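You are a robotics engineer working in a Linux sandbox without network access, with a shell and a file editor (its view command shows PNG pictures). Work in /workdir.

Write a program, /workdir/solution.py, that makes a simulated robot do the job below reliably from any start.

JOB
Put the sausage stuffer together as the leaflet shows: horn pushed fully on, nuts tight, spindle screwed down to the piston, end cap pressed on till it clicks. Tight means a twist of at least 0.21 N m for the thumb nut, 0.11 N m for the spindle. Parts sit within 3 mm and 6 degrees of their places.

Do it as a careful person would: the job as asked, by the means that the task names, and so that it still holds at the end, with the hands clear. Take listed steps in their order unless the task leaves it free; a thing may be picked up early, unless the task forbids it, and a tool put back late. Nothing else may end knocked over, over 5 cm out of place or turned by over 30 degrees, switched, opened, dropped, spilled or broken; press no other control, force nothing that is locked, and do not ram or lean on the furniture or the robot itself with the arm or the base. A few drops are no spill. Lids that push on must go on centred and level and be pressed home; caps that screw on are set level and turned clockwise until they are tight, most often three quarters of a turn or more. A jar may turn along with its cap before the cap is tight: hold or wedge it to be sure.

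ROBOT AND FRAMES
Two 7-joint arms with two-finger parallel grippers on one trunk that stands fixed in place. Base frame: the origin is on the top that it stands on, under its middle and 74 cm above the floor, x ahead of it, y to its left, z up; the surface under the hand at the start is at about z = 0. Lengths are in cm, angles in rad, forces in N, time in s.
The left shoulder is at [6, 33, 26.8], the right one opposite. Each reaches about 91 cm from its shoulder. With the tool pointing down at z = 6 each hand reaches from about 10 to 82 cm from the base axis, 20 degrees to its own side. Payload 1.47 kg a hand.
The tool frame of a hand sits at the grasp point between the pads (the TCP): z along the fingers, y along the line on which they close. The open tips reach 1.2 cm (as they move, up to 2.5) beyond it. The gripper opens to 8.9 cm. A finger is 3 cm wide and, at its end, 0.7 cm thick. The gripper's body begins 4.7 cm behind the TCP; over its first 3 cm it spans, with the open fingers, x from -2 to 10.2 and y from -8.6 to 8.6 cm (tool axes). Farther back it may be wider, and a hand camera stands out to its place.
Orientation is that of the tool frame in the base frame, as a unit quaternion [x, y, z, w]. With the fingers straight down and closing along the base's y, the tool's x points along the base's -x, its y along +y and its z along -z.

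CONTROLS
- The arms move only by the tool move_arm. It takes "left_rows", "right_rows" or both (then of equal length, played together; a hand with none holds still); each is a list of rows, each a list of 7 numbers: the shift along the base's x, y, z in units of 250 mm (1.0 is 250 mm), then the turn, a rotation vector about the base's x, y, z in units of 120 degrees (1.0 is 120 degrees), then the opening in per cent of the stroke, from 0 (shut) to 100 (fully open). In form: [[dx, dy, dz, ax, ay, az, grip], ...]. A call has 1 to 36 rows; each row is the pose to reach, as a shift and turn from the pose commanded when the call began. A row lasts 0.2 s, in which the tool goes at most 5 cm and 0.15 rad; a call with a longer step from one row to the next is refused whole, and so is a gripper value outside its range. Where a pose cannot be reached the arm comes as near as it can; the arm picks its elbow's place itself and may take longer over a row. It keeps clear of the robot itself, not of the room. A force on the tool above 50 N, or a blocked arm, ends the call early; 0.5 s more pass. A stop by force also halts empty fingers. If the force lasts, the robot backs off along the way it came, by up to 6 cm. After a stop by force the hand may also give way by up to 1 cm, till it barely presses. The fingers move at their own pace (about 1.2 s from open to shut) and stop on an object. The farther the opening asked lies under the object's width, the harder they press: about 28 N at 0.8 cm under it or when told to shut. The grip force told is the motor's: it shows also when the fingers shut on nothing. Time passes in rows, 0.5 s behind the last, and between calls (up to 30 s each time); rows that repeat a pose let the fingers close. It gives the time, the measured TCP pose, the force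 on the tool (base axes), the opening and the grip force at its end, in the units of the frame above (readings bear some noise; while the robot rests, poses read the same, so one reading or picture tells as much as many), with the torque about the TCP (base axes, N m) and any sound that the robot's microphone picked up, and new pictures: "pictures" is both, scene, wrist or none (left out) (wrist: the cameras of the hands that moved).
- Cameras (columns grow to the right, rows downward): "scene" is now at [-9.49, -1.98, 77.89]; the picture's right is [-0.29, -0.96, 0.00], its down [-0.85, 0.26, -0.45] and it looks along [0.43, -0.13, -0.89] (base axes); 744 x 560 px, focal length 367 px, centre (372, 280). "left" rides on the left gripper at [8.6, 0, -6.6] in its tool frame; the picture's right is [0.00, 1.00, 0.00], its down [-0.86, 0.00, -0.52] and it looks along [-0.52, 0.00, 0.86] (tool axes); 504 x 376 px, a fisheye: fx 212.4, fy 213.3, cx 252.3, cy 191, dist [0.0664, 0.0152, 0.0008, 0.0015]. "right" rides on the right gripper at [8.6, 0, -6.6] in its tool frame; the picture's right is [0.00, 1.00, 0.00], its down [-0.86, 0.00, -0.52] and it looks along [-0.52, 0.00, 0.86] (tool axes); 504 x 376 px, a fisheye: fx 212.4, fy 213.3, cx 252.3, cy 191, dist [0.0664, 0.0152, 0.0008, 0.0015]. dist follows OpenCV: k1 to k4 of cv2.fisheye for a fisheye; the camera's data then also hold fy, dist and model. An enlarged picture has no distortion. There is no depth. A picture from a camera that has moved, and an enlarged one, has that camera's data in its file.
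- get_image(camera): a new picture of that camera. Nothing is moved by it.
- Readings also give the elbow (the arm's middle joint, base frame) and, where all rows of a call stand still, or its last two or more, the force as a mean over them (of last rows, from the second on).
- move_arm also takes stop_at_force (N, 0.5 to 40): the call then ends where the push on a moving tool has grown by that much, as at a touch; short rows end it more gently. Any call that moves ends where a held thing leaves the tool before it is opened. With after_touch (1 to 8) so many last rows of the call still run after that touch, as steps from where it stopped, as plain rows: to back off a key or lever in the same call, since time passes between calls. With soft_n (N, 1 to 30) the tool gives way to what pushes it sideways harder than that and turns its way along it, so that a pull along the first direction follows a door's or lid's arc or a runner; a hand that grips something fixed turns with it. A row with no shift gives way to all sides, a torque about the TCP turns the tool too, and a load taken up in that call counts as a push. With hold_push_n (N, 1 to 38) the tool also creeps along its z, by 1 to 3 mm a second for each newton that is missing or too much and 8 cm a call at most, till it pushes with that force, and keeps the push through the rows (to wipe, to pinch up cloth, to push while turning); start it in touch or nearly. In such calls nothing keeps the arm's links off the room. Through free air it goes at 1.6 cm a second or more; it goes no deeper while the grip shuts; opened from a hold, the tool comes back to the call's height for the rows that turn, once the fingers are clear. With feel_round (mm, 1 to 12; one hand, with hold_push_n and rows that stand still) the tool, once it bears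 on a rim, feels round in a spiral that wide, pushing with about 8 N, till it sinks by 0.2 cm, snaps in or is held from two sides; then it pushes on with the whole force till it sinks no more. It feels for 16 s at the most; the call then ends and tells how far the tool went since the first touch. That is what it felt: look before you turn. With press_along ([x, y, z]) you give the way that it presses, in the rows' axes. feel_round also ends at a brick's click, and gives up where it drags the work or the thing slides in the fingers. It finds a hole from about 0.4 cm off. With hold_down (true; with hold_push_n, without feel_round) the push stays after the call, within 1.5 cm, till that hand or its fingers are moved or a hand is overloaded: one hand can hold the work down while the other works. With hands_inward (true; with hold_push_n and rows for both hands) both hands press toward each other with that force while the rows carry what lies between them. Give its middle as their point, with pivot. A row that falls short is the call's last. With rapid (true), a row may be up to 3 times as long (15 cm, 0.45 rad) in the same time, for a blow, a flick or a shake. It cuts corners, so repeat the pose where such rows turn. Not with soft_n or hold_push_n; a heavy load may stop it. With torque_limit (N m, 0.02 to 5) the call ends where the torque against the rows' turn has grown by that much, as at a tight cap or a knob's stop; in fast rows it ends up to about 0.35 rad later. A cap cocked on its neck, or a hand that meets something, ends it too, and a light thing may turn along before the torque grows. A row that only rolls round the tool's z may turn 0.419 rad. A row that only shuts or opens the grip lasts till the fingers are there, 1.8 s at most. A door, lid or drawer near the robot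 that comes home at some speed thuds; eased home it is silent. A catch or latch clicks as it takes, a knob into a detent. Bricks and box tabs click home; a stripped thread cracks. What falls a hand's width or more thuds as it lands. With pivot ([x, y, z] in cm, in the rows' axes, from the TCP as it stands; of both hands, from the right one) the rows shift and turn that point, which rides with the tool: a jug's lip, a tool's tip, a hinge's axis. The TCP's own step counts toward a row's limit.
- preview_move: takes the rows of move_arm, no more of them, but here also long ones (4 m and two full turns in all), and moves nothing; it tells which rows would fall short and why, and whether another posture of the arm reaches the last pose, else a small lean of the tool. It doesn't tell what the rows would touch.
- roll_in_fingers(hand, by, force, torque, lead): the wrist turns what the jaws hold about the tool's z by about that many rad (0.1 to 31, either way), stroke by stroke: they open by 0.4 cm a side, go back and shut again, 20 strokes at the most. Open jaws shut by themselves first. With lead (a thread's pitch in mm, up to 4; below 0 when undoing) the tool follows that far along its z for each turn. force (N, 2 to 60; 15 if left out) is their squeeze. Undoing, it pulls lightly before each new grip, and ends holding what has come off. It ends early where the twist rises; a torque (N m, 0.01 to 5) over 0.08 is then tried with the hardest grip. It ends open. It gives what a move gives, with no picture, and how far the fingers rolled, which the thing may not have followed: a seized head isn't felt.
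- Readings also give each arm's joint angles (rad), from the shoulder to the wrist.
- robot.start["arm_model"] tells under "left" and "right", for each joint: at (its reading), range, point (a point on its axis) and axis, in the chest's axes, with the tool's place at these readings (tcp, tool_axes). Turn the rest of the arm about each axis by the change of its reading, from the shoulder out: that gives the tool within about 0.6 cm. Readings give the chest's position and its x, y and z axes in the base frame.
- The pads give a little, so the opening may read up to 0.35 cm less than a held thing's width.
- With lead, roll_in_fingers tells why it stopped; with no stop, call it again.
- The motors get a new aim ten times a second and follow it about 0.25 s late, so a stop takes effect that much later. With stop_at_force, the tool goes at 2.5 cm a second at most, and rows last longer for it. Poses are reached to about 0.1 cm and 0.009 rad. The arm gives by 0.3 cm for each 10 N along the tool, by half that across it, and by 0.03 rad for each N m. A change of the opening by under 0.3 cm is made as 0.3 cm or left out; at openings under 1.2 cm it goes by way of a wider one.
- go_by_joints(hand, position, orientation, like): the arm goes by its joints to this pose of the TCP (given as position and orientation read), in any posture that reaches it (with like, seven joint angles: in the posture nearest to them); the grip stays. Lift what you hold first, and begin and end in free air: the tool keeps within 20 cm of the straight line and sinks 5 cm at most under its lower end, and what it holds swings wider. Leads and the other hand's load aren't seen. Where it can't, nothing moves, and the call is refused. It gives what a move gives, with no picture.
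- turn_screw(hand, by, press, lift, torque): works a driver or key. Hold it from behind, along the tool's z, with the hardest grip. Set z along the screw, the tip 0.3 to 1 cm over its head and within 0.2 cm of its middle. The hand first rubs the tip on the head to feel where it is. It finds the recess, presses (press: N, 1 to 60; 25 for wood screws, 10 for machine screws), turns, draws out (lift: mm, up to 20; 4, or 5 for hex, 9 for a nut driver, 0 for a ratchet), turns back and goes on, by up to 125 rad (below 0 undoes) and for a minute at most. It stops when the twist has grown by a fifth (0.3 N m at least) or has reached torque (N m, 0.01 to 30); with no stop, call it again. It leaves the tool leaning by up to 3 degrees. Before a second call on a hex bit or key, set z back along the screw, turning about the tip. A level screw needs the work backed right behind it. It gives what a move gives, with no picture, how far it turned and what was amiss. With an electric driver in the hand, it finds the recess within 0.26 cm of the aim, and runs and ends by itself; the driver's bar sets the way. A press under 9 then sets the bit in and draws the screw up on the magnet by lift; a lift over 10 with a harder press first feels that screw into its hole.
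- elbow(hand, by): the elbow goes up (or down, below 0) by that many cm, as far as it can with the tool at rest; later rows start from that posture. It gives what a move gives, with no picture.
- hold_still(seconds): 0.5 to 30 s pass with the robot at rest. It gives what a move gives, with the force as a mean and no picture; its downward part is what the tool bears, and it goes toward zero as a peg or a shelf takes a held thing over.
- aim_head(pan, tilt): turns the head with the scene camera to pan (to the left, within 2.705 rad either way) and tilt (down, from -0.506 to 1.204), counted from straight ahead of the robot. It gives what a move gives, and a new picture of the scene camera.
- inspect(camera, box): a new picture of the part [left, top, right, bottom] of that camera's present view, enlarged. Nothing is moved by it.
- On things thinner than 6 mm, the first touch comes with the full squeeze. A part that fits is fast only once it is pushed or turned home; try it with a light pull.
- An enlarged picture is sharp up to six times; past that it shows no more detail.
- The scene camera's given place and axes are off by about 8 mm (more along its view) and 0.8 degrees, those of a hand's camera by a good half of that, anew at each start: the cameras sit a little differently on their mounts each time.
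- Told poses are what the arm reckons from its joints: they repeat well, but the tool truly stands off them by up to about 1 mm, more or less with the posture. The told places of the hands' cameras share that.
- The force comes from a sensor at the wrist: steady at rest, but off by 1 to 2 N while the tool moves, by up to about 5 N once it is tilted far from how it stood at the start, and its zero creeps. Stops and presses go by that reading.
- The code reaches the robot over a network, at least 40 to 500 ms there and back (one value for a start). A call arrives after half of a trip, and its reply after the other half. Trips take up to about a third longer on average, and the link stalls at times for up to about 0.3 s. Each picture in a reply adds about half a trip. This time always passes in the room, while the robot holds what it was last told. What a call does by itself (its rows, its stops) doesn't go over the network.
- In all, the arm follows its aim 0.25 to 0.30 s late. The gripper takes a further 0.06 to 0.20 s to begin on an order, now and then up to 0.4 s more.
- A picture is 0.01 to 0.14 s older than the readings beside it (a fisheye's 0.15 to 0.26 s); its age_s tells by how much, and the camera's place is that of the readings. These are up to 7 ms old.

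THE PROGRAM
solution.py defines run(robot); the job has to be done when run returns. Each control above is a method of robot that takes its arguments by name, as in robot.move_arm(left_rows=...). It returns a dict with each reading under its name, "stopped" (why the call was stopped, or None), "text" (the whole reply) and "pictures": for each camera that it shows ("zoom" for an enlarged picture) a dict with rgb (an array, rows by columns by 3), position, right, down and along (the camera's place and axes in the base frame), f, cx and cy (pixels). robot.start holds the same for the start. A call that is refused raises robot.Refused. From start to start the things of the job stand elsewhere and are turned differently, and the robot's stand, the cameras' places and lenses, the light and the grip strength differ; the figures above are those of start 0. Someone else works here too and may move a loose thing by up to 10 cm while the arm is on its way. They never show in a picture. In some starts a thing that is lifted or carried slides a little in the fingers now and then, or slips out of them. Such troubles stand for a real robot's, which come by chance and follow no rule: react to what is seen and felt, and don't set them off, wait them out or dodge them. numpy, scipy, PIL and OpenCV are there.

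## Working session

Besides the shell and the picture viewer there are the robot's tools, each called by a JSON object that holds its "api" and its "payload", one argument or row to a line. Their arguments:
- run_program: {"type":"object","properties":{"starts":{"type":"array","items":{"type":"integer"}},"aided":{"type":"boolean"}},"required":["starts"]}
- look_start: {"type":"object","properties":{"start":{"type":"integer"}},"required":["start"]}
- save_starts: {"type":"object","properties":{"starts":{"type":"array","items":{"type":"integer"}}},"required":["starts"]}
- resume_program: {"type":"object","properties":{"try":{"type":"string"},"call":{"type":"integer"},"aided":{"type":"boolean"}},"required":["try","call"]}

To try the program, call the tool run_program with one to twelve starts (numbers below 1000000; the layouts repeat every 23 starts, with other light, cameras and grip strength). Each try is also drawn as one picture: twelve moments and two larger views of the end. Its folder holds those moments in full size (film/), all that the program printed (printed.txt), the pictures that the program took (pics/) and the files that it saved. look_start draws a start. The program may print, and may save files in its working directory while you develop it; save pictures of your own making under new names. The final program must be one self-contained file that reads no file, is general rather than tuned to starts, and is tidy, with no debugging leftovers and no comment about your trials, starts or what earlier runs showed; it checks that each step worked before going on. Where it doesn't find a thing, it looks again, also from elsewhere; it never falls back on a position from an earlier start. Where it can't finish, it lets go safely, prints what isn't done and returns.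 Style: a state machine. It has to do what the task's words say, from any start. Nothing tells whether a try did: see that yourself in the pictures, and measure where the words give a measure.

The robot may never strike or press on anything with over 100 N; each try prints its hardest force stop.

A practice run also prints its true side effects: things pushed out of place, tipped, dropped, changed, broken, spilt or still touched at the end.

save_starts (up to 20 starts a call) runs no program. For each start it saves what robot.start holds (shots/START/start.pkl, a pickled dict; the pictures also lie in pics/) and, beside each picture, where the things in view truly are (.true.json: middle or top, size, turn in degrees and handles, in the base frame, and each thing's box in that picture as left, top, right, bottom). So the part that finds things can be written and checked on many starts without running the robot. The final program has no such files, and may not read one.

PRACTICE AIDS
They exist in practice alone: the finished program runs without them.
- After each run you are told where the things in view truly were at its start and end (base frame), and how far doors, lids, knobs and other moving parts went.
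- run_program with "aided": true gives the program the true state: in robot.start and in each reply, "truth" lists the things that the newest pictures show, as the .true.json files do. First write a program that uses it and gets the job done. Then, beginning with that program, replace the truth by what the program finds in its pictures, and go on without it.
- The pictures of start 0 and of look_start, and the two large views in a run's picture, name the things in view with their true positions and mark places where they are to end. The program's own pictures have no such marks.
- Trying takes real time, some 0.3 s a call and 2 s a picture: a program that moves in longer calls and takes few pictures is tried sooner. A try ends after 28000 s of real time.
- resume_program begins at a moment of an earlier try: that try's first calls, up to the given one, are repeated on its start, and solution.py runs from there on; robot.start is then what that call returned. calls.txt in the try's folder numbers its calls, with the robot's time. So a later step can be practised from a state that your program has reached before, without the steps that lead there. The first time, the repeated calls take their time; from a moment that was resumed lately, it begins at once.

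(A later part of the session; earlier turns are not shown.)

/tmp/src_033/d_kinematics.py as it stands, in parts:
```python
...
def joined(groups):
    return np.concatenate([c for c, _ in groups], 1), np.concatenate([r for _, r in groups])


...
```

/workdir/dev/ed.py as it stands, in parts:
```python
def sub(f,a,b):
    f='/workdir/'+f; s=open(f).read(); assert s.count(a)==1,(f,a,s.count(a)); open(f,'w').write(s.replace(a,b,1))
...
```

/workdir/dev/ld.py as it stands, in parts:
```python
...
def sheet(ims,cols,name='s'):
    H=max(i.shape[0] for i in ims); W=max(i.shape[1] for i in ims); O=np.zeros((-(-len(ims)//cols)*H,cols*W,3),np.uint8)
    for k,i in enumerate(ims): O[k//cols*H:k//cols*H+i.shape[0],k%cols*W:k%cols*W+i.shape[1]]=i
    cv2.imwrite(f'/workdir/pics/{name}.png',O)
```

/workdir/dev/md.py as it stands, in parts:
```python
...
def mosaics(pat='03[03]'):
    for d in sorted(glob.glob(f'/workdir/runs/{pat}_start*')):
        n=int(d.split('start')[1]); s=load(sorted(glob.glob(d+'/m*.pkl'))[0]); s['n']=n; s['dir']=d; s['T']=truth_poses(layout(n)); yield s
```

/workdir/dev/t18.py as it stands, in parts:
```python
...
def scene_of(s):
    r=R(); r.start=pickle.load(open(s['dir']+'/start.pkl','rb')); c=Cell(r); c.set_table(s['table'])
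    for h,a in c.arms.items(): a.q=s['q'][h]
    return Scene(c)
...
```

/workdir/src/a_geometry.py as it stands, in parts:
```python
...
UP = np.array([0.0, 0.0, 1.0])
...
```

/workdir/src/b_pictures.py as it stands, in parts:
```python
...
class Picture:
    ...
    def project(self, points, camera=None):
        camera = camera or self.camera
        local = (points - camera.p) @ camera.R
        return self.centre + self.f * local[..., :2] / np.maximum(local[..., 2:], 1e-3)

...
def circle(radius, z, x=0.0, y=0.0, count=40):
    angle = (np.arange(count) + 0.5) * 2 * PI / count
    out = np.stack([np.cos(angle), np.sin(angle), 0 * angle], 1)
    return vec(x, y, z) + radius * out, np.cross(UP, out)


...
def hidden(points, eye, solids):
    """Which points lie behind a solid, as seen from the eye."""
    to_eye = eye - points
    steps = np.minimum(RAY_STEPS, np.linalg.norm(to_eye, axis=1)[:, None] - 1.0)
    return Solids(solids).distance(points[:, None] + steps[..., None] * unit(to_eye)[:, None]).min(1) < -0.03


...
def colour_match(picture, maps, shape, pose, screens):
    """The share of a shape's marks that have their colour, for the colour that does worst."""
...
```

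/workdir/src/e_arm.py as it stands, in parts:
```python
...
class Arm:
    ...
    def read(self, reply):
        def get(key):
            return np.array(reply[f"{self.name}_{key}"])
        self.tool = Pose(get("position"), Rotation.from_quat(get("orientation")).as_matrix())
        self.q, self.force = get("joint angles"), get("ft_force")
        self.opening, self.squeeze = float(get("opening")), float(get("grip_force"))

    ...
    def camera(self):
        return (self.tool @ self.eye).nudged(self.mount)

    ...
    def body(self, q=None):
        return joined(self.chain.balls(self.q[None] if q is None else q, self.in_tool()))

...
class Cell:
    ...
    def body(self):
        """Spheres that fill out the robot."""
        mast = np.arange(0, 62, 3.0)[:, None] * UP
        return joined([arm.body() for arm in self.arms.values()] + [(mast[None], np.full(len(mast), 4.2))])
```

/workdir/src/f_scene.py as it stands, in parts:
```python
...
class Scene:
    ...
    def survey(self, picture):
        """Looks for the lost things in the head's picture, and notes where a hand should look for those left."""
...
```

```bash
cd /workdir; cat dev/t18.py; echo ------; cat dev/md.py; echo ------; cat dev/ld.py; echo ------; cat dev/wrap.py; echo -----; cat dev/build.py; echo ----; cat dev/ed.py; cat /tmp/o1 | head -30
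```

```text
"""offline test of Scene.survey on saved mosaics: t18.py 0|1 [pattern]"""
exec(open('/workdir/dev/md.py').read())
class R: pass
def scene_of(s):
    r=R(); r.start=pickle.load(open(s['dir']+'/start.pkl','rb')); c=Cell(r); c.set_table(s['table'])
    for h,a in c.arms.items(): a.q=s['q'][h]
    return Scene(c)
def errs(sc,T,lim):
    out=[]
    for k,Q in sc.poses.items():
        if sc.carrier(k) in sc.lost or k in sc.rides_on: continue
        per=sc.figure(k).period; e=min(np.linalg.norm(Q.p-T[j].p) for j in T if j[-3:]==k[-3:]); y=abs(wrap(Q.yaw-T[k].yaw,per)) if per else 0
        if e>lim or y>.06: out.append(f'{k} {e:.1f}/{np.degrees(y):.0f}')
    return out
if __name__=='__main__':
  for s in list(mosaics(*sys.argv[2:]))[int(sys.argv[1])::2]:
    t0=time.time(); sc=scene_of(s); T=s['T']; p=s['pic']; sc.survey(p); a=(list(sc.lost),errs(sc,T,3))
    if 'base' in sc.lost: print(s['n'],a); continue
    sc.anchor(T['base']); sc.survey(p)
    print(s['n'],'first',a if a[1] or 'leaflet' in a[0] else '','skew' if sc.skew else 'NOSKEW','lost',list(sc.lost),'err',errs(sc,T,.5),end=' ')
    left=[k for k in T if k in sc.lost or 'nut' in k and any('nut' in j for j in sc.lost) and min([np.linalg.norm(sc.poses[j].p-T[k].p) for j in sc.poses if 'nut' in j and j not in sc.lost]+[9])>2]; n=0
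    while left and n<8:
        m=sc.most_doubtful(9); n+=1; sc.doubt*=np.where(np.linalg.norm(sc.cell.spots-m,axis=1)<12,.01,1); left=[k for k in left if np.linalg.norm(T[k].p-m)>12]
    print('looks',n,left or '',round(time.time()-t0),flush=True)
------
exec(open('/workdir/dev/ld.py').read()); sys.path.insert(0,'/workdir/dev'); from truth import layout
import re
def mosaics(pat='03[03]'):
    for d in sorted(glob.glob(f'/workdir/runs/{pat}_start*')):
        n=int(d.split('start')[1]); s=load(sorted(glob.glob(d+'/m*.pkl'))[0]); s['n']=n; s['dir']=d; s['T']=truth_poses(layout(n)); yield s
------
import pickle,sys,time,glob
for f in sorted(glob.glob('/workdir/src/*.py'))+['/workdir/dev/devlib.py']: exec(compile(open(f).read(),f,'exec'))
def dec(v):
    if isinstance(v,tuple) and v and isinstance(v[0],str) and v[0]=='@Pose': return Pose(v[1],v[2])
    if isinstance(v,dict): return {k:dec(x) for k,x in v.items()}
    if isinstance(v,list): return [dec(x) for x in v]
    return v
def load(f):
    s=dec(pickle.load(open(f,'rb'))); R=s['camera'][1]
    s['pic']=Picture(dict(rgb=s['rgb'],position=s['camera'][0],right=R[:,0],down=R[:,1],along=R[:,2],f=s['f'],cx=s['centre'][0]+.5,cy=s['centre'][1]+.5))
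    for k in('pose','tool'):
        if k in s: s[k]=Pose(*s[k])
    return s
def dots(p,sh,pose,scr=(),sc=1,col=(0,255,0),im=None):
    if im is None: im=cv2.resize(p.rgb[:,:,::-1].astype(np.uint8),None,fx=sc,fy=sc,interpolation=cv2.INTER_CUBIC).copy()
    for u in p.project(pose@visible_outline(p,sh,pose,scr)[0]): cv2.circle(im,tuple(int(v) for v in np.round(((u+.5)*sc-.5)*16)),14,col,-1,cv2.LINE_AA,4)
    return im
def sheet(ims,cols,name='s'):
    H=max(i.shape[0] for i in ims); W=max(i.shape[1] for i in ims); O=np.zeros((-(-len(ims)//cols)*H,cols*W,3),np.uint8)
    for k,i in enumerate(ims): O[k//cols*H:k//cols*H+i.shape[0],k%cols*W:k%cols*W+i.shape[1]]=i
    cv2.imwrite(f'/workdir/pics/{name}.png',O)
------


# ---- dev wrapper: logging, checkpoints, aided search
class Counted:
    def __init__(s,robot,start,n): s.r=robot; s.start=start; s.n=n; s.Refused=robot.Refused; s.t=0; s.truth={}; s.last=None
    def __getattr__(s,name):
        def f(**k):
            s.n+=1; r=getattr(s.r,name)(**k); s.t=r.get('time',s.t); s.last=r
            if 'truth' in r: s.seen=r['truth']
            if name in('move_arm','roll_in_fingers','go_by_joints'):
                h=k.get('hand') or ('left' if 'left_rows' in k else 'right')
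                snd=[l for l in r['text'].split('\n') if l.startswith('heard')]
                if r['stopped'] or snd or len(k)>1 and name!='go_by_joints' or sys._getframe(3).f_code.co_name=='drive':
                    log(f"   #{s.n} {name} {h}",' '.join(f'{a}={np.round(np.array(b,float),2)}' for a,b in k.items() if 'rows' not in a and a!='hand'),'->',(r['stopped'] or '').split(';')[0].replace('stopped in','').replace('the force on the tool changed by as much as was asked','force'),np.round(r[h+'_position'],2),'F',r[h+'_ft_force'],'M',r[h+'_moment'],'open',r[h+'_opening'],r[h+'_grip_force'],*snd)
            return r
        return f
GRIPS=[g for s in STEPS for g in (s.grip,)+s.spare]
LOG=open('log.txt','w')
def log(*a): print(*a,file=LOG,flush=True)
def enc(v):
    if isinstance(v,Pose): return ('@Pose',v.p,v.R)
    if isinstance(v,Arm): return ('@Arm',v.name)
    if isinstance(v,Step): return ('@Step',v.name)
    if isinstance(v,Grip): return ('@Grip',GRIPS.index(v))
    if isinstance(v,dict): return {k:enc(x) for k,x in v.items()}
    if isinstance(v,list): return [enc(x) for x in v]
    return v
def dec(v,cell):
    if isinstance(v,tuple) and v and isinstance(v[0],str):
        if v[0]=='@Pose': return Pose(v[1],v[2])
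        if v[0]=='@Arm': return cell.arms[v[1]]
        if v[0]=='@Grip': return GRIPS[v[1]]
        if v[0]=='@Step': return next(s for s in STEPS if s.name==v[1])
    if isinstance(v,dict): return {k:dec(x,cell) for k,x in v.items()}
    if isinstance(v,list): return [dec(x,cell) for x in v]
    return v
def fields(o,*skip): return enc({k:v for k,v in o.__dict__.items() if k not in skip and not callable(v)})
def picdata(p): return dict(rgb=p.rgb.astype(np.uint8),told=(p.told.p,p.told.R),camera=(p.camera.p,p.camera.R),f=p.f,centre=p.centre)
_look=Arm.look
def look(s,p): LAST['pic']=_look(s,p); return LAST['pic']
Arm.look=look; LAST={}
def keep(j,shape,Q,skip,who):
    p=LAST.pop('pic',None); n=j.cell.robot.n; name=j.step.name if j.todo else 'end'
    if p is None: return
    im=p.rgb[:,:,::-1].astype(np.uint8).copy()
    for u in p.project(Q@visible_outline(p,shape,Q,j.screens(*skip))[0]): cv2.circle(im,tuple(int(v) for v in np.round(u*16)),16,(0,255,0),-1,cv2.LINE_AA,4)
    cv2.imwrite(f"v{n:04d}_{name.replace(' ','')}_{who}.jpg",im,[1,92])
    pickle.dump(dict(picdata(p),step=name,who=who,pose=(Q.p,Q.R),tool=(j.arm.tool.p,j.arm.tool.R),opening=j.arm.opening,poses=enc(j.scene.poses)),open(f'p{n:04d}.pkl','wb'))
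class AidScene(Scene):
    def find(s,skip):
        s.clear_view(); pic=s.overview(); r=s.cell.robot; T=truth_poses(r.r.aim_head(pan=0.,tilt=1.2)['truth']); r.n+=1
        pickle.dump(dict(picdata(pic),truth=enc(T),q={h:a.q for h,a in s.cell.arms.items()},table=enc(s.cell.table)),open(f'm{r.n:04d}.pkl','wb'))
        if not s.poses:
            sys.path.insert(0,'/workdir/dev'); from truth import layout
            L=[truth_poses(layout(n)) for n in range(23)]; s.poses=dict(min(L,key=lambda P:np.linalg.norm(P['base'].p-T['base'].p)+np.linalg.norm(P['leaflet'].p-T.get('leaflet',P['leaflet']).p)))
            off=vec(.6,-.5,0); s.poses={k:P.shifted(off) for k,P in s.poses.items()}
        else:
            for k in s.lost:
                if k in T and k!=skip:
                    c=[T[j] for j in T if j[-3:]==k[-3:] and T[j].p[2]<3]
                    if k in s.rides_on.values(): s.move(k,T[k])
                    elif c: s.poses[k]=min(c,key=lambda P:np.linalg.norm(P.p-s.poses[k].p))
        s.lost=set()
class DevJob(Job):
    def see(s,shape,poses,*a,**k):
        Q,sup=super().see(shape,poses,*a,**k); d=poses[0].inverse()@Q; keep(s,shape,Q,a[0],sys._getframe(1).f_code.co_name)
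        log(f"   #{s.cell.robot.n} {sys._getframe(1).f_code.co_name} sup {sup:.2f} d",d.p.round(2),np.degrees(turn_of(d.R)).round(1),'at',Q.p.round(2),round(np.degrees(Q.yaw),1)); return Q,sup
    def checkpoint(s,name):
        r=s.cell.robot; log(f"#{r.n} t={r.t:.0f} real={time.time()-T0:.0f} {s.step.name if s.todo else ''} {name} {s.arm.name if s.arm else ''}")
        pickle.dump(dict(state=name,job=fields(s,'cell','scene'),scene=fields(s.scene,'cell'),table=enc(s.cell.table),head=s.cell.head,calls=s.cell.calls,
            arms={h:fields(a,'cell','chain','lens') for h,a in s.cell.arms.items()}),open(f'ck{r.n:04d}.pkl','wb'))
def traced(name):
    def f(s):
        s.checkpoint(name)
        if STOP and (s.step.name if s.todo else '',name)==STOP: return None
        try: return getattr(Job,name)(s)
        except Trouble as e: log('   TROUBLE',e); raise
    f.__name__=name; setattr(DevJob,name,f)
for _n in STATES: traced(_n)
def run(robot):
    global JOB,T0
    T0=time.time(); state=None
    if RESUME:
        d,n=RESUME; d=glob.glob(f'/workdir/runs/{d}*')[0]; start=pickle.load(open(d+'/start.pkl','rb')); ck=pickle.load(open(f'{d}/ck{n:04d}.pkl','rb'))
    else: start,n=dict(robot.start),0
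    pickle.dump(start,open('start.pkl','wb'))
    j=JOB=DevJob(Counted(robot,start,n))
    if AIDED: j.scene=AidScene(j.cell)
    if RESUME:
        c=j.cell; j.__dict__.update(dec(ck['job'],c)); j.scene.__dict__.update(dec(ck['scene'],c)); c.head,c.calls=ck['head'],ck['calls']
        if ck['table']: c.set_table(dec(ck['table'],c))
        for h,a in c.arms.items(): a.__dict__.update(dec(ck['arms'][h],c))
        state=getattr(j,ck['state'])
    if 'experiment' in globals(): return experiment(j)
    try: j.run(state)
    except Exception as e:
        import traceback; log(traceback.format_exc()); print('CRASH',repr(e)[:100])
    print('calls',j.cell.robot.n,'t',j.cell.robot.t,'real',round(time.time()-T0))
-----
"""python dev/build.py final | dev [aid] [resume=022_start4:123] [stop=cap:align] [x=dev/x1.py]"""
import sys,glob,ast,re
src=''.join(open(f).read() for f in sorted(glob.glob('/workdir/src/*.py')))
a=sys.argv[1:]; o=dict(x.split('=') for x in a if '=' in x)
if a[0]!='final':
    states=re.findall(r'    def (\w+)\(self\)',src.split('# ---- states')[1]); states=[s for s in states if re.search(rf'self\.{s}\b(?!\()',src)]
    r=o.get('resume','').split(':')
    src+=open('/workdir/dev/devlib.py').read()+f"\nAIDED={'aid' in a}; RESUME={(r[0],int(r[1])) if r[0] else None}; STOP={tuple(o['stop'].split(':')) if 'stop' in o else None}; STATES={states}\n"+open('/workdir/dev/wrap.py').read()
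    if 'x' in o: src+=open('/workdir/'+o['x']).read()
ast.parse(src); open('/workdir/solution.py','w').write(src); print(len(src.split('\n')),'lines')
----
def sub(f,a,b):
    f='/workdir/'+f; s=open(f).read(); assert s.count(a)==1,(f,a,s.count(a)); open(f,'w').write(s.replace(a,b,1))
def between(f,a,b,new):
    f='/workdir/'+f; s=open(f).read(); i=s.index(a); j=s.index(b,i) if b else len(s); open(f,'w').write(s[:i]+new+s[j:])
A,B,C,D,E,F,G=['src/'+x for x in 'a_geometry.py b_pictures.py c_parts.py d_kinematics.py e_arm.py f_scene.py g_job.py'.split()]
```

```bash
cd /workdir; cat dev/mock.py; echo -----; cat dev/t17.py; cat dev/mockall.sh
```

```text
"""Kinematic mock: checks planning on all layouts.  python dev/mock.py [starts]"""
import sys
for f in ('src/a_geometry','src/b_pictures','src/c_parts','src/d_kinematics','src/e_arm','src/f_scene','src/g_job','dev/devlib'): exec(compile(open(f'/workdir/{f}.py').read(),f,'exec'))
sys.path.insert(0,'/workdir/dev'); from truth import layout
class Mock:
    class Refused(Exception): pass
    def __init__(s,n):
        s.start=pickle.load(open(f'/workdir/shots/{n%23}/start.pkl','rb')); s.r=dict(s.start); s.legs=0; s.t=0
        s.ch={h:Chain(s.start['arm_model'][h],np.array(s.start['chest position']),1 if h=='right' else -1) for h in HANDS}
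        s.width=None
        for h in HANDS: s.setq(h,np.array(s.r[f'{h}_joint angles']))
    def setq(s,h,q):
        P=s.ch[h].pose(q); s.r[f'{h}_joint angles']=q; s.r[f'{h}_position']=P.p; s.r[f'{h}_orientation']=Rotation.from_matrix(P.R).as_quat()
    def out(s,**k): return {**s.r,'stopped':None,'text':'',**k}
    def go_by_joints(s,hand,position,like,orientation): s.setq(hand,np.array(like)); s.legs+=1; return s.out()
    def hold_still(s,seconds): return s.out()
    def aim_head(s,**k): return s.out()
    def roll_in_fingers(s,hand,**k): return s.out(stopped='torque')
    def move_arm(s,left_rows=None,right_rows=None,**o):
        h='left' if left_rows else 'right'; rows=np.array(left_rows or right_rows); ch=s.ch[h]; q=s.r[f'{h}_joint angles'].copy(); P=ch.pose(q)
        d=np.diff(np.r_[np.zeros((1,7)),rows],axis=0); assert len(rows)<=36 and np.linalg.norm(d[:,:3],axis=1).max()<=.2001 and np.linalg.norm(d[:,3:6],axis=1).max()<=.15/2.094
        for r in rows:
            p=P.p+25*r[:3]; R=turn(r[3:6]*2*PI/3)@P.R
            for _ in range(6):
                pts,ax,at,has=[a[0] for a in ch.forward(q[None])]
                q+=np.linalg.pinv(np.c_[np.cross(ax,at-pts),ax].T)@np.r_[p-at,turn_of(R@has.T)]
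            if ch.slack(q)<0: print('   LIMIT',h,q.round(2))
        s.setq(h,q); g=rows[-1,6]/100*STROKE; s.r[f'{h}_opening']=max(g,s.width()) if g<s.width() else g; s.r[f'{h}_grip_force']=28*(g<s.width())
        return s.out()
class MScene(Scene):
    def find(s,skip):
        if s.cell.table is None: s.cell.set_table(find_table(Picture(s.cell.robot.start['pictures']['scene'])))
        s.clear_view(); s.poses=dict(s.truth); s.lost=set()
class MJob(Job):
    def see(s,shape,poses,*a,**k): return poses[0],1.
    def see_on_seat(s,*a): return 0.
    def calibrate(s):
        global adjust
        adjust=lambda *a:(np.zeros(12),1.); Arm.look=lambda s,p:type('P',(),{'told':s.camera})
        return super().calibrate()
    def brace(s):
        try: return super().brace()
        except Trouble as e:
            if 'bear' in str(e): return s.align
            raise
    def insert(s):
        s.arm.move(s.aim(s.step.travel)); s.engaged=True; return s.screw if s.step.pitch else s.release
    def take(s):
        c=s.rate_taking(s.arm,s.grip,[s.scene.poses[s.step.name]@s.grasp])[0][0]; t=s.scene.poses[s.step.name]@s.grasp; lean=PI-t.tilt
        s.log.append(f"{s.step.name[:6]}:{s.arm.name[0]}"+(f"/{lean:.2f}" if lean>.05 else '')+(f"(c{c-6*lean:.0f})" if c-6*lean>3 else ''))
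        if len(s.log)>24: print('LOOP',' '.join(s.log)); return None
        return super().take()
    def carry(s):
        c=s.rate_putting(s.arm,[s.held.inverse()])[0][0]
        if c>4: s.log.append(f'[put c{c:.0f}]')
        return super().carry()
if __name__=='__main__':
  for a in sys.argv[1:] or range(23):
    n=int(a); t0=time.time(); r=Mock(n); j=MJob(r); j.scene=MScene(j.cell); j.log=[]; r.width=lambda:j.grip.width
    j.scene.truth=truth_poses(layout(n))
    if n>=23:
        rng=np.random.default_rng(n)
        for k in rng.permutation([k for k in SHAPES if k not in('base','leaflet','horn','spindle')])[:4]:
            for _ in range(50):
                P=j.scene.truth[k].shifted(heading(rng.uniform(0,7))*rng.uniform(4,10)); j.scene.poses=j.scene.truth; pts=P@SHAPES[k].outline(50*UP)[0]
                T=find_table(Picture(r.start['pictures']['scene'])) if not hasattr(r,'T') else r.T; r.T=T
                if Solids(j.scene.solids(k,*(('horn','spindle') if k=='rest' else ()))+MAST+[drum(6.3,0,30,6,33),drum(6.3,0,30,6,-33)]).distance(pts).min()>2 and (np.abs(T.inverse()@pts)[:,:2]<vec(*TABLE_HALF)-4).all() and pts[:,0].min()>3: j.scene.move(k,P); break
        j.scene.poses={}
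    print("==",n); j.run(); print("  ",n,' '.join(j.log),'legs',r.legs,'cpu',round(time.time()-t0),flush=True)
-----
exec(open('/workdir/dev/md.py').read())
ST={s.name:s for s in STEPS}
def robot_spheres(s):
    st=pickle.load(open(s['dir']+'/start.pkl','rb')); gs=[]
    for h in HANDS: gs+=Chain(st['arm_model'][h],np.array(st['chest position']),1 if h=='right' else -1).balls(s['q'][h][None],gripper_balls(8.88))
    return joined(gs)
for s in list(mosaics())[int(sys.argv[1])::2]:
    t0=time.time(); p=s['pic']; T=s['T']; tb=s['table']
    seen,sup=fit(BASE,search(p,BASE,[T['base']],3.5)[0],[p],(1,1,1,.015,.015,.03)); p.camera=T['base']@seen.inverse()@p.camera
    spots=tb@level_grid(np.arange(-38,38,.5),np.arange(-59,59,.5)).reshape(-1,3); spots=spots[spots[:,0]>-3]
    c,r=robot_spheres(s); spots=spots[~screened(p.camera.p,spots,(c,r-1))[0]]
    maps=colour_maps(p,spots[::20]); out=[]
    for k in ('leaflet','base','rest','barrel','crossbar','crank','piston','dish','first nut','ring','cap'):
        sh=Group([(REST,Pose()),(HORN,HORN_ON_REST),(SPINDLE,SPINDLE_ON_REST)]) if k=='rest' else SHAPES[k]
        scr=[x for j in T if j!=k and not(k=='rest' and j in('horn','spindle')) and not('nut' in j and 'nut' in k) and j in('base','leaflet','barrel') for x in placed(T[j],SHAPES[j].solids)]
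        sp=spots[Solids(scr).distance(spots+.3*UP)>0] if k not in('base','leaflet') else spots; F=[(Q,sup,colour_match(p,maps,sh,Q,scr)) for Q,sup in sightings(p,maps,sh,Pose(),sp,scr)]
        def err(Q): return min(np.linalg.norm(Q.p-T[j].p)+(10*abs(wrap(Q.yaw-T[j].yaw,sh.period)) if sh.period else 0) for j in T if j[-3:]==k[-3:])
        good=[(a*b,a,b,err(Q)) for Q,a,b in F if err(Q)<1.5]; bad=[a*b for Q,a,b in F if err(Q)>=1.5]
        out.append(f"{k[-4:]} "+('%2.0f e%.1f'%(100*max(good)[0],max(good)[3]) if good else '  --   ')+'/%2.0f'%(100*max(bad,default=0)))
    print(s['n'],'|'.join(out),round(time.time()-t0),flush=True)
#!/bin/bash
# usage: mockall.sh from to
export OMP_NUM_THREADS=1; cd /workdir
timeout 3000 python dev/mock.py $(seq $1 2 $2) > /tmp/m1.txt 2>&1 &
timeout 3000 python dev/mock.py $(seq $(($1+1)) 2 $2) > /tmp/m2.txt 2>&1; wait
cat /tmp/m1.txt /tmp/m2.txt | grep -v "is put together" | sed 's/first :/n1:/; s/second:/n2:/' | cut -c1-200
```

```bash
cd /workdir; export OMP_NUM_THREADS=1; cat > dev/t19.py <<'EOF'
"""debug detect: prints candidates near truth"""
exec(open('/workdir/dev/t18.py').read().split("if __name__")[0])
_s=sightings
def sightings(picture,maps,shape,lies,spots,screens):
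    F=_s(picture,maps,shape,lies,spots,screens); name=sys._getframe(1).f_locals.get('name') or sys._getframe(2).f_locals.get('name')
    Tn=[T[j] for j in T if j[-3:]==name[-3:]]
    near=min(np.linalg.norm(spots-t.p,axis=1).min() for t in Tn)
    print('   ',name,'spot %.1f'%near,[('e%.1f'%min(np.linalg.norm(Q.p-t.p) for t in Tn),'%.2f'%a,'%.2f'%colour_match(picture,maps,shape,Q,screens)) for Q,a in F if a>.3])
    return F
for s in mosaics():
    if str(s['n']) not in sys.argv[1:]: continue
    T=s['T']; sc=scene_of(s); print(s['n']); sc.survey(s['pic']); print(list(sc.lost))
EOF
python dev/t19.py 101 100 2>&1 | cut -c1-220
```

```text
100
    leaflet spot 0.2 [('e0.2', '0.83', '0.98'), ('e57.7', '0.41', '0.00'), ('e15.5', '0.33', '0.67')]
    base spot 0.2 [('e0.5', '0.77', '0.99'), ('e0.4', '0.33', '0.99')]
    dish spot 0.2 [('e0.7', '0.92', '1.00'), ('e12.3', '0.55', '1.00'), ('e36.3', '0.38', '0.86'), ('e46.1', '0.31', '0.82'), ('e40.0', '0.34', '0.83'), ('e51.8', '0.36', '0.80')]
    barrel spot 10.6 []
    piston spot 0.3 [('e11.4', '0.42', '1.00'), ('e0.8', '0.87', '1.00'), ('e44.9', '0.32', '0.46')]
    crossbar spot 6.6 [('e39.5', '0.32', '0.83'), ('e36.9', '0.32', '1.00')]
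    first nut spot 0.1 [('e0.9', '0.89', '0.99'), ('e0.8', '0.88', '0.99'), ('e70.2', '0.61', '0.96')]
    second nut spot 0.1 [('e0.9', '0.89', '0.99'), ('e0.8', '0.88', '0.99'), ('e70.2', '0.61', '0.96')]
    ring spot 0.3 [('e77.2', '0.39', '1.00'), ('e71.4', '0.41', '1.00'), ('e0.5', '0.94', '0.96')]
    crank spot 0.3 [('e64.9', '0.65', '0.00'), ('e31.7', '0.66', '0.00'), ('e28.4', '0.31', '0.00'), ('e25.0', '0.39', '0.00'), ('e25.3', '0.30', '0.00')]
    cap spot 0.3 [('e0.6', '0.94', '0.92')]
    rest spot 0.2 []
    barrel spot 10.6 []
    crossbar spot 6.6 [('e39.5', '0.32', '0.83'), ('e36.9', '0.32', '1.00')]
    crank spot 0.3 [('e64.9', '0.65', '0.00'), ('e31.7', '0.66', '0.00'), ('e28.4', '0.31', '0.00'), ('e25.0', '0.39', '0.00'), ('e25.3', '0.30', '0.00')]
    rest spot 0.2 []
['barrel', 'crossbar', 'crank', 'rest']
101
    leaflet spot 0.3 [('e2.0', '0.82', '0.99'), ('e15.4', '0.34', '0.67'), ('e17.6', '0.51', '0.00')]
    base spot 3.9 []
    base spot 3.9 []
    dish spot 0.2 [('e11.5', '0.35', '0.99'), ('e1.6', '0.97', '1.00'), ('e11.8', '0.33', '0.97'), ('e0.2', '0.41', '0.88'), ('e23.2', '0.42', '0.83'), ('e47.2', '0.45', '0.83'), ('e39.1', '0.34', '0.83'), ('e26.6', '0.3
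    barrel spot 0.1 [('e0.8', '0.73', '1.00')]
    piston spot 0.1 [('e15.0', '0.53', '1.00'), ('e1.5', '0.82', '1.00'), ('e14.1', '0.40', '0.85'), ('e28.1', '0.36', '0.49'), ('e41.6', '0.53', '0.32'), ('e46.5', '0.43', '0.14'), ('e40.3', '0.34', '0.72')]
    crossbar spot 0.2 [('e0.5', '0.94', '1.00'), ('e14.6', '0.32', '1.00'), ('e3.6', '0.36', '0.75'), ('e1.9', '0.39', '0.75'), ('e25.2', '0.31', '0.75')]
    first nut spot 0.1 [('e1.5', '0.88', '0.99'), ('e1.4', '0.90', '1.00')]
    second nut spot 0.1 [('e1.5', '0.88', '0.99'), ('e1.4', '0.90', '1.00')]
    ring spot 5.9 [('e34.6', '0.37', '0.98'), ('e58.3', '0.37', '0.99'), ('e56.7', '0.33', '0.53')]
    crank spot 0.2 [('e1.2', '0.93', '0.84'), ('e34.3', '0.44', '0.00'), ('e70.1', '0.30', '0.00'), ('e28.3', '0.31', '0.00')]
    cap spot 0.3 [('e3.7', '0.43', '0.98'), ('e1.8', '0.93', '0.92'), ('e85.4', '0.33', '0.98'), ('e5.7', '0.60', '0.58'), ('e36.4', '0.33', '0.99'), ('e33.2', '0.31', '0.99'), ('e38.7', '0.38', '0.98')]
    rest spot 7.5 []
    base spot 3.9 []
    ring spot 5.9 [('e57.3', '0.54', '0.70'), ('e34.9', '0.81', '0.00'), ('e58.6', '0.77', '0.00'), ('e33.9', '0.73', '0.19')]
    rest spot 7.5 []
['base', 'ring', 'rest']
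```

```bash
cd /workdir; export OMP_NUM_THREADS=1; cat > dev/t20.py <<'EOF'
exec(open('/workdir/dev/t18.py').read().split("if __name__")[0])
ims=[]
for s in mosaics():
    if str(s['n']) not in sys.argv[1:]: continue
    sc=scene_of(s); p=s['pic']; sp=sc.cell.spots; h=sc.hidden(p,sp,[],0); im=p.rgb[:,:,::-1].astype(np.uint8).copy(); print(p.camera.p)
    for u,k in zip(p.project(sp),h): cv2.circle(im,tuple(int(v) for v in u),4,(0,0,255) if k else (0,255,0),-1)
    ims.append(cv2.resize(im[300:,300:-300],None,fx=.55,fy=.55,interpolation=cv2.INTER_AREA))
sheet(ims,2)
EOF
python dev/t20.py 101 100
```

```text
[-10.04   0.01  77.23]
[-10.04  -0.01  77.23]
```

View /workdir/pics/s.png

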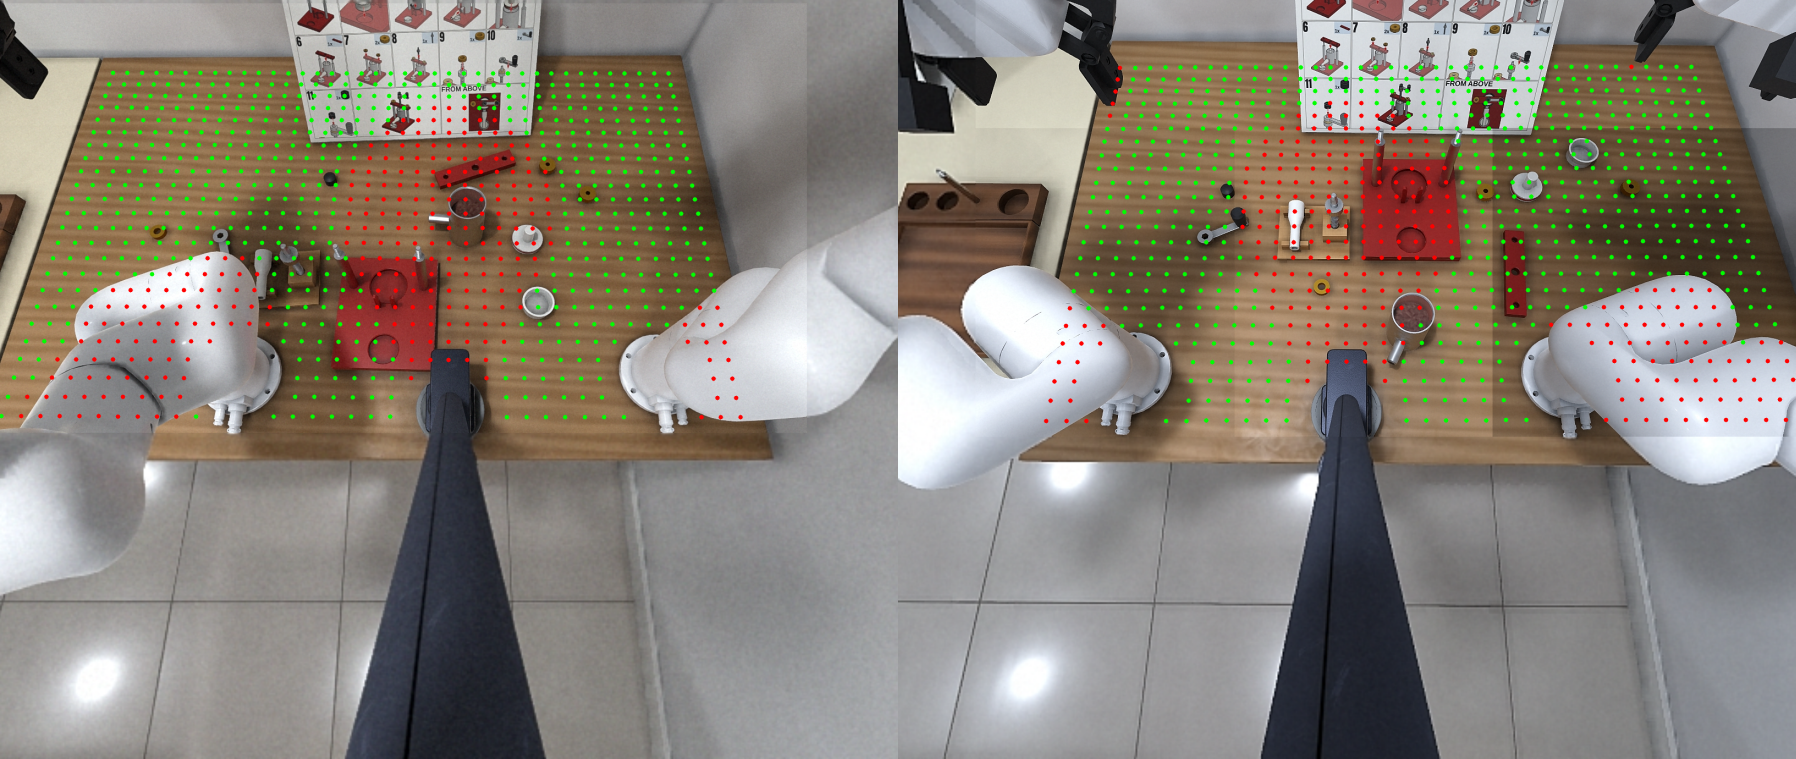

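```bash
cd /workdir; export OMP_NUM_THREADS=1; python - <<'EOF'
exec(open('dev/ed.py').read())
sub(E,'''        """Spheres that fill out the robot."""
        mast = np.arange(0, 62, 3.0)[:, None] * UP
        return joined([arm.body() for arm in self.arms.values()] + [(mast[None], np.full(len(mast), 4.2))])''','''        """Spheres that fill out those parts of the robot that can hide the table."""
        mast = np.arange(0, 25, 3.0)[:, None] * UP
        return joined([arm.body() for arm in self.arms.values()] + [(mast[None], np.full(len(mast), 2.6))])''')
EOF
(timeout 550 python dev/t18.py 0 > /tmp/o1 2>&1 &  timeout 550 python dev/t18.py 1 > /tmp/o2 2>&1; wait); cat /tmp/o1 /tmp/o2 | cut -c1-200
```

```text
100 first  skew lost ['crank', 'rest'] err [] looks 1  31
102 first  skew lost [] err [] looks 0  27
104 first  skew lost ['dish', 'second nut'] err [] looks 4  22
106 first  skew lost ['dish', 'rest'] err [] looks 5  31
108 (['base', 'barrel', 'piston', 'rest'], ['leaflet 3.3/0'])
110 first  skew lost ['rest'] err ['barrel 0.0/7'] looks 1  28
112 first  skew lost ['dish'] err ['leaflet 0.5/0'] looks 8 ['dish'] 20
114 first  skew lost ['ring'] err ['leaflet 0.5/1'] looks 2  20
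116 first  skew lost ['piston'] err ['leaflet 0.5/0'] looks 2  23
118 first  skew lost ['barrel', 'piston', 'ring'] err ['leaflet 0.6/1'] looks 3  27
120 first  skew lost ['second nut', 'cap', 'rest'] err [] looks 4  29
122 first  skew lost ['rest'] err [] looks 1  27bash:  8525 Killed                     timeout 550 python dev/t18.py 1 > /tmp/o2 2>&1
```

```bash
cd /workdir; export OMP_NUM_THREADS=1; free -m; python - <<'EOF'
exec(open('dev/ed.py').read())
sub('dev/md.py',"def mosaics(pat='03[03]'):\n    for d in sorted(glob.glob(f'/workdir/runs/{pat}_start*')):","def mosaics(pat='03[03]',part=slice(None),only=None):\n    for d in sorted(glob.glob(f'/workdir/runs/{pat}_start*'))[part]:\n        if only and d.split('start')[1] not in only: continue")
sub('dev/t18.py',"list(mosaics(*sys.argv[2:]))[int(sys.argv[1])::2]","mosaics(*sys.argv[2:],part=slice(int(sys.argv[1]),None,2))")
sub('dev/t19.py',"for s in mosaics():","for s in mosaics(only=sys.argv[1:]):")
sub('dev/t20.py',"for s in mosaics():","for s in mosaics(only=sys.argv[1:]):")
EOF
(timeout 550 python dev/t18.py 1 > /tmp/o2 2>&1 &  python dev/t19.py 108 110 2>&1 | cut -c1-200 | grep -E "^1|base|rest|barrel|^\[" ; python dev/t20.py 108 110 112 122; wait); cat /tmp/o2 | cut -c1-200
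```

```text
               total        used        free      shared  buff/cache   available
Mem:            3984         343        3622          13         239        3641
Swap:              0           0           0
108
    base spot 0.2 [('e1.2', '0.43', '1.00')]
    base spot 0.2 [('e1.2', '0.43', '1.00')]
    barrel spot 0.1 [('e1.6', '0.52', '0.00'), ('e1.7', '0.43', '0.09'), ('e1.8', '0.59', '0.00'), ('e2.4', '0.30', '0.46')]
    rest spot 0.2 [('e1.1', '0.47', '0.96')]
    base spot 0.2 [('e1.2', '0.43', '1.00')]
    barrel spot 0.1 [('e1.6', '0.52', '0.00'), ('e1.7', '0.43', '0.09'), ('e1.8', '0.59', '0.00'), ('e2.4', '0.30', '0.46')]
    rest spot 0.2 [('e1.1', '0.47', '0.96')]
['base', 'barrel', 'piston', 'rest']
110
    base spot 0.2 [('e0.8', '0.73', '1.00'), ('e0.7', '0.36', '0.94')]
    barrel spot 0.2 [('e1.2', '0.71', '1.00'), ('e0.9', '0.59', '0.00'), ('e1.2', '0.54', '0.07')]
    rest spot 0.2 []
    rest spot 0.2 []
['rest']
[-10.04  -0.01  77.24]
[-10.03  -0.01  77.24]
[-10.02  -0.01  77.25]
[-10.03   0.    77.25]
101 first  skew lost [] err [] looks 0  21
103 first  skew lost ['dish', 'barrel'] err [] looks 6  24
105 (['base', 'dish', 'barrel', 'second nut'], ['leaflet 4.7/0', 'first nut 3.1/0', 'cap 3.6/0', 'piston 3.5/0'])
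107 first  skew lost [] err [] looks 0  19
109 first  skew lost ['piston'] err [] looks 6  22
111 first  skew lost [] err ['leaflet 0.5/1'] looks 0  19
113 first  skew lost [] err [] looks 0  20
115 first  skew lost ['barrel', 'piston'] err ['leaflet 0.6/1'] looks 6  23
117 first  skew lost ['crank', 'rest'] err [] looks 5  32
119 first  skew lost [] err [] looks 0  20
121 first (['barrel', 'crank', 'rest'], ['cap 27.3/0']) skew lost ['barrel', 'crank', 'leaflet'] err ['ring 0.7/0', 'piston 1.4/0', 'first nut 1.1/0', 'second nut 1.1/0', 'dish 1.0/0', 'crossbar 1.5/1
123 first  skew lost ['rest'] err [] looks 1  30
```

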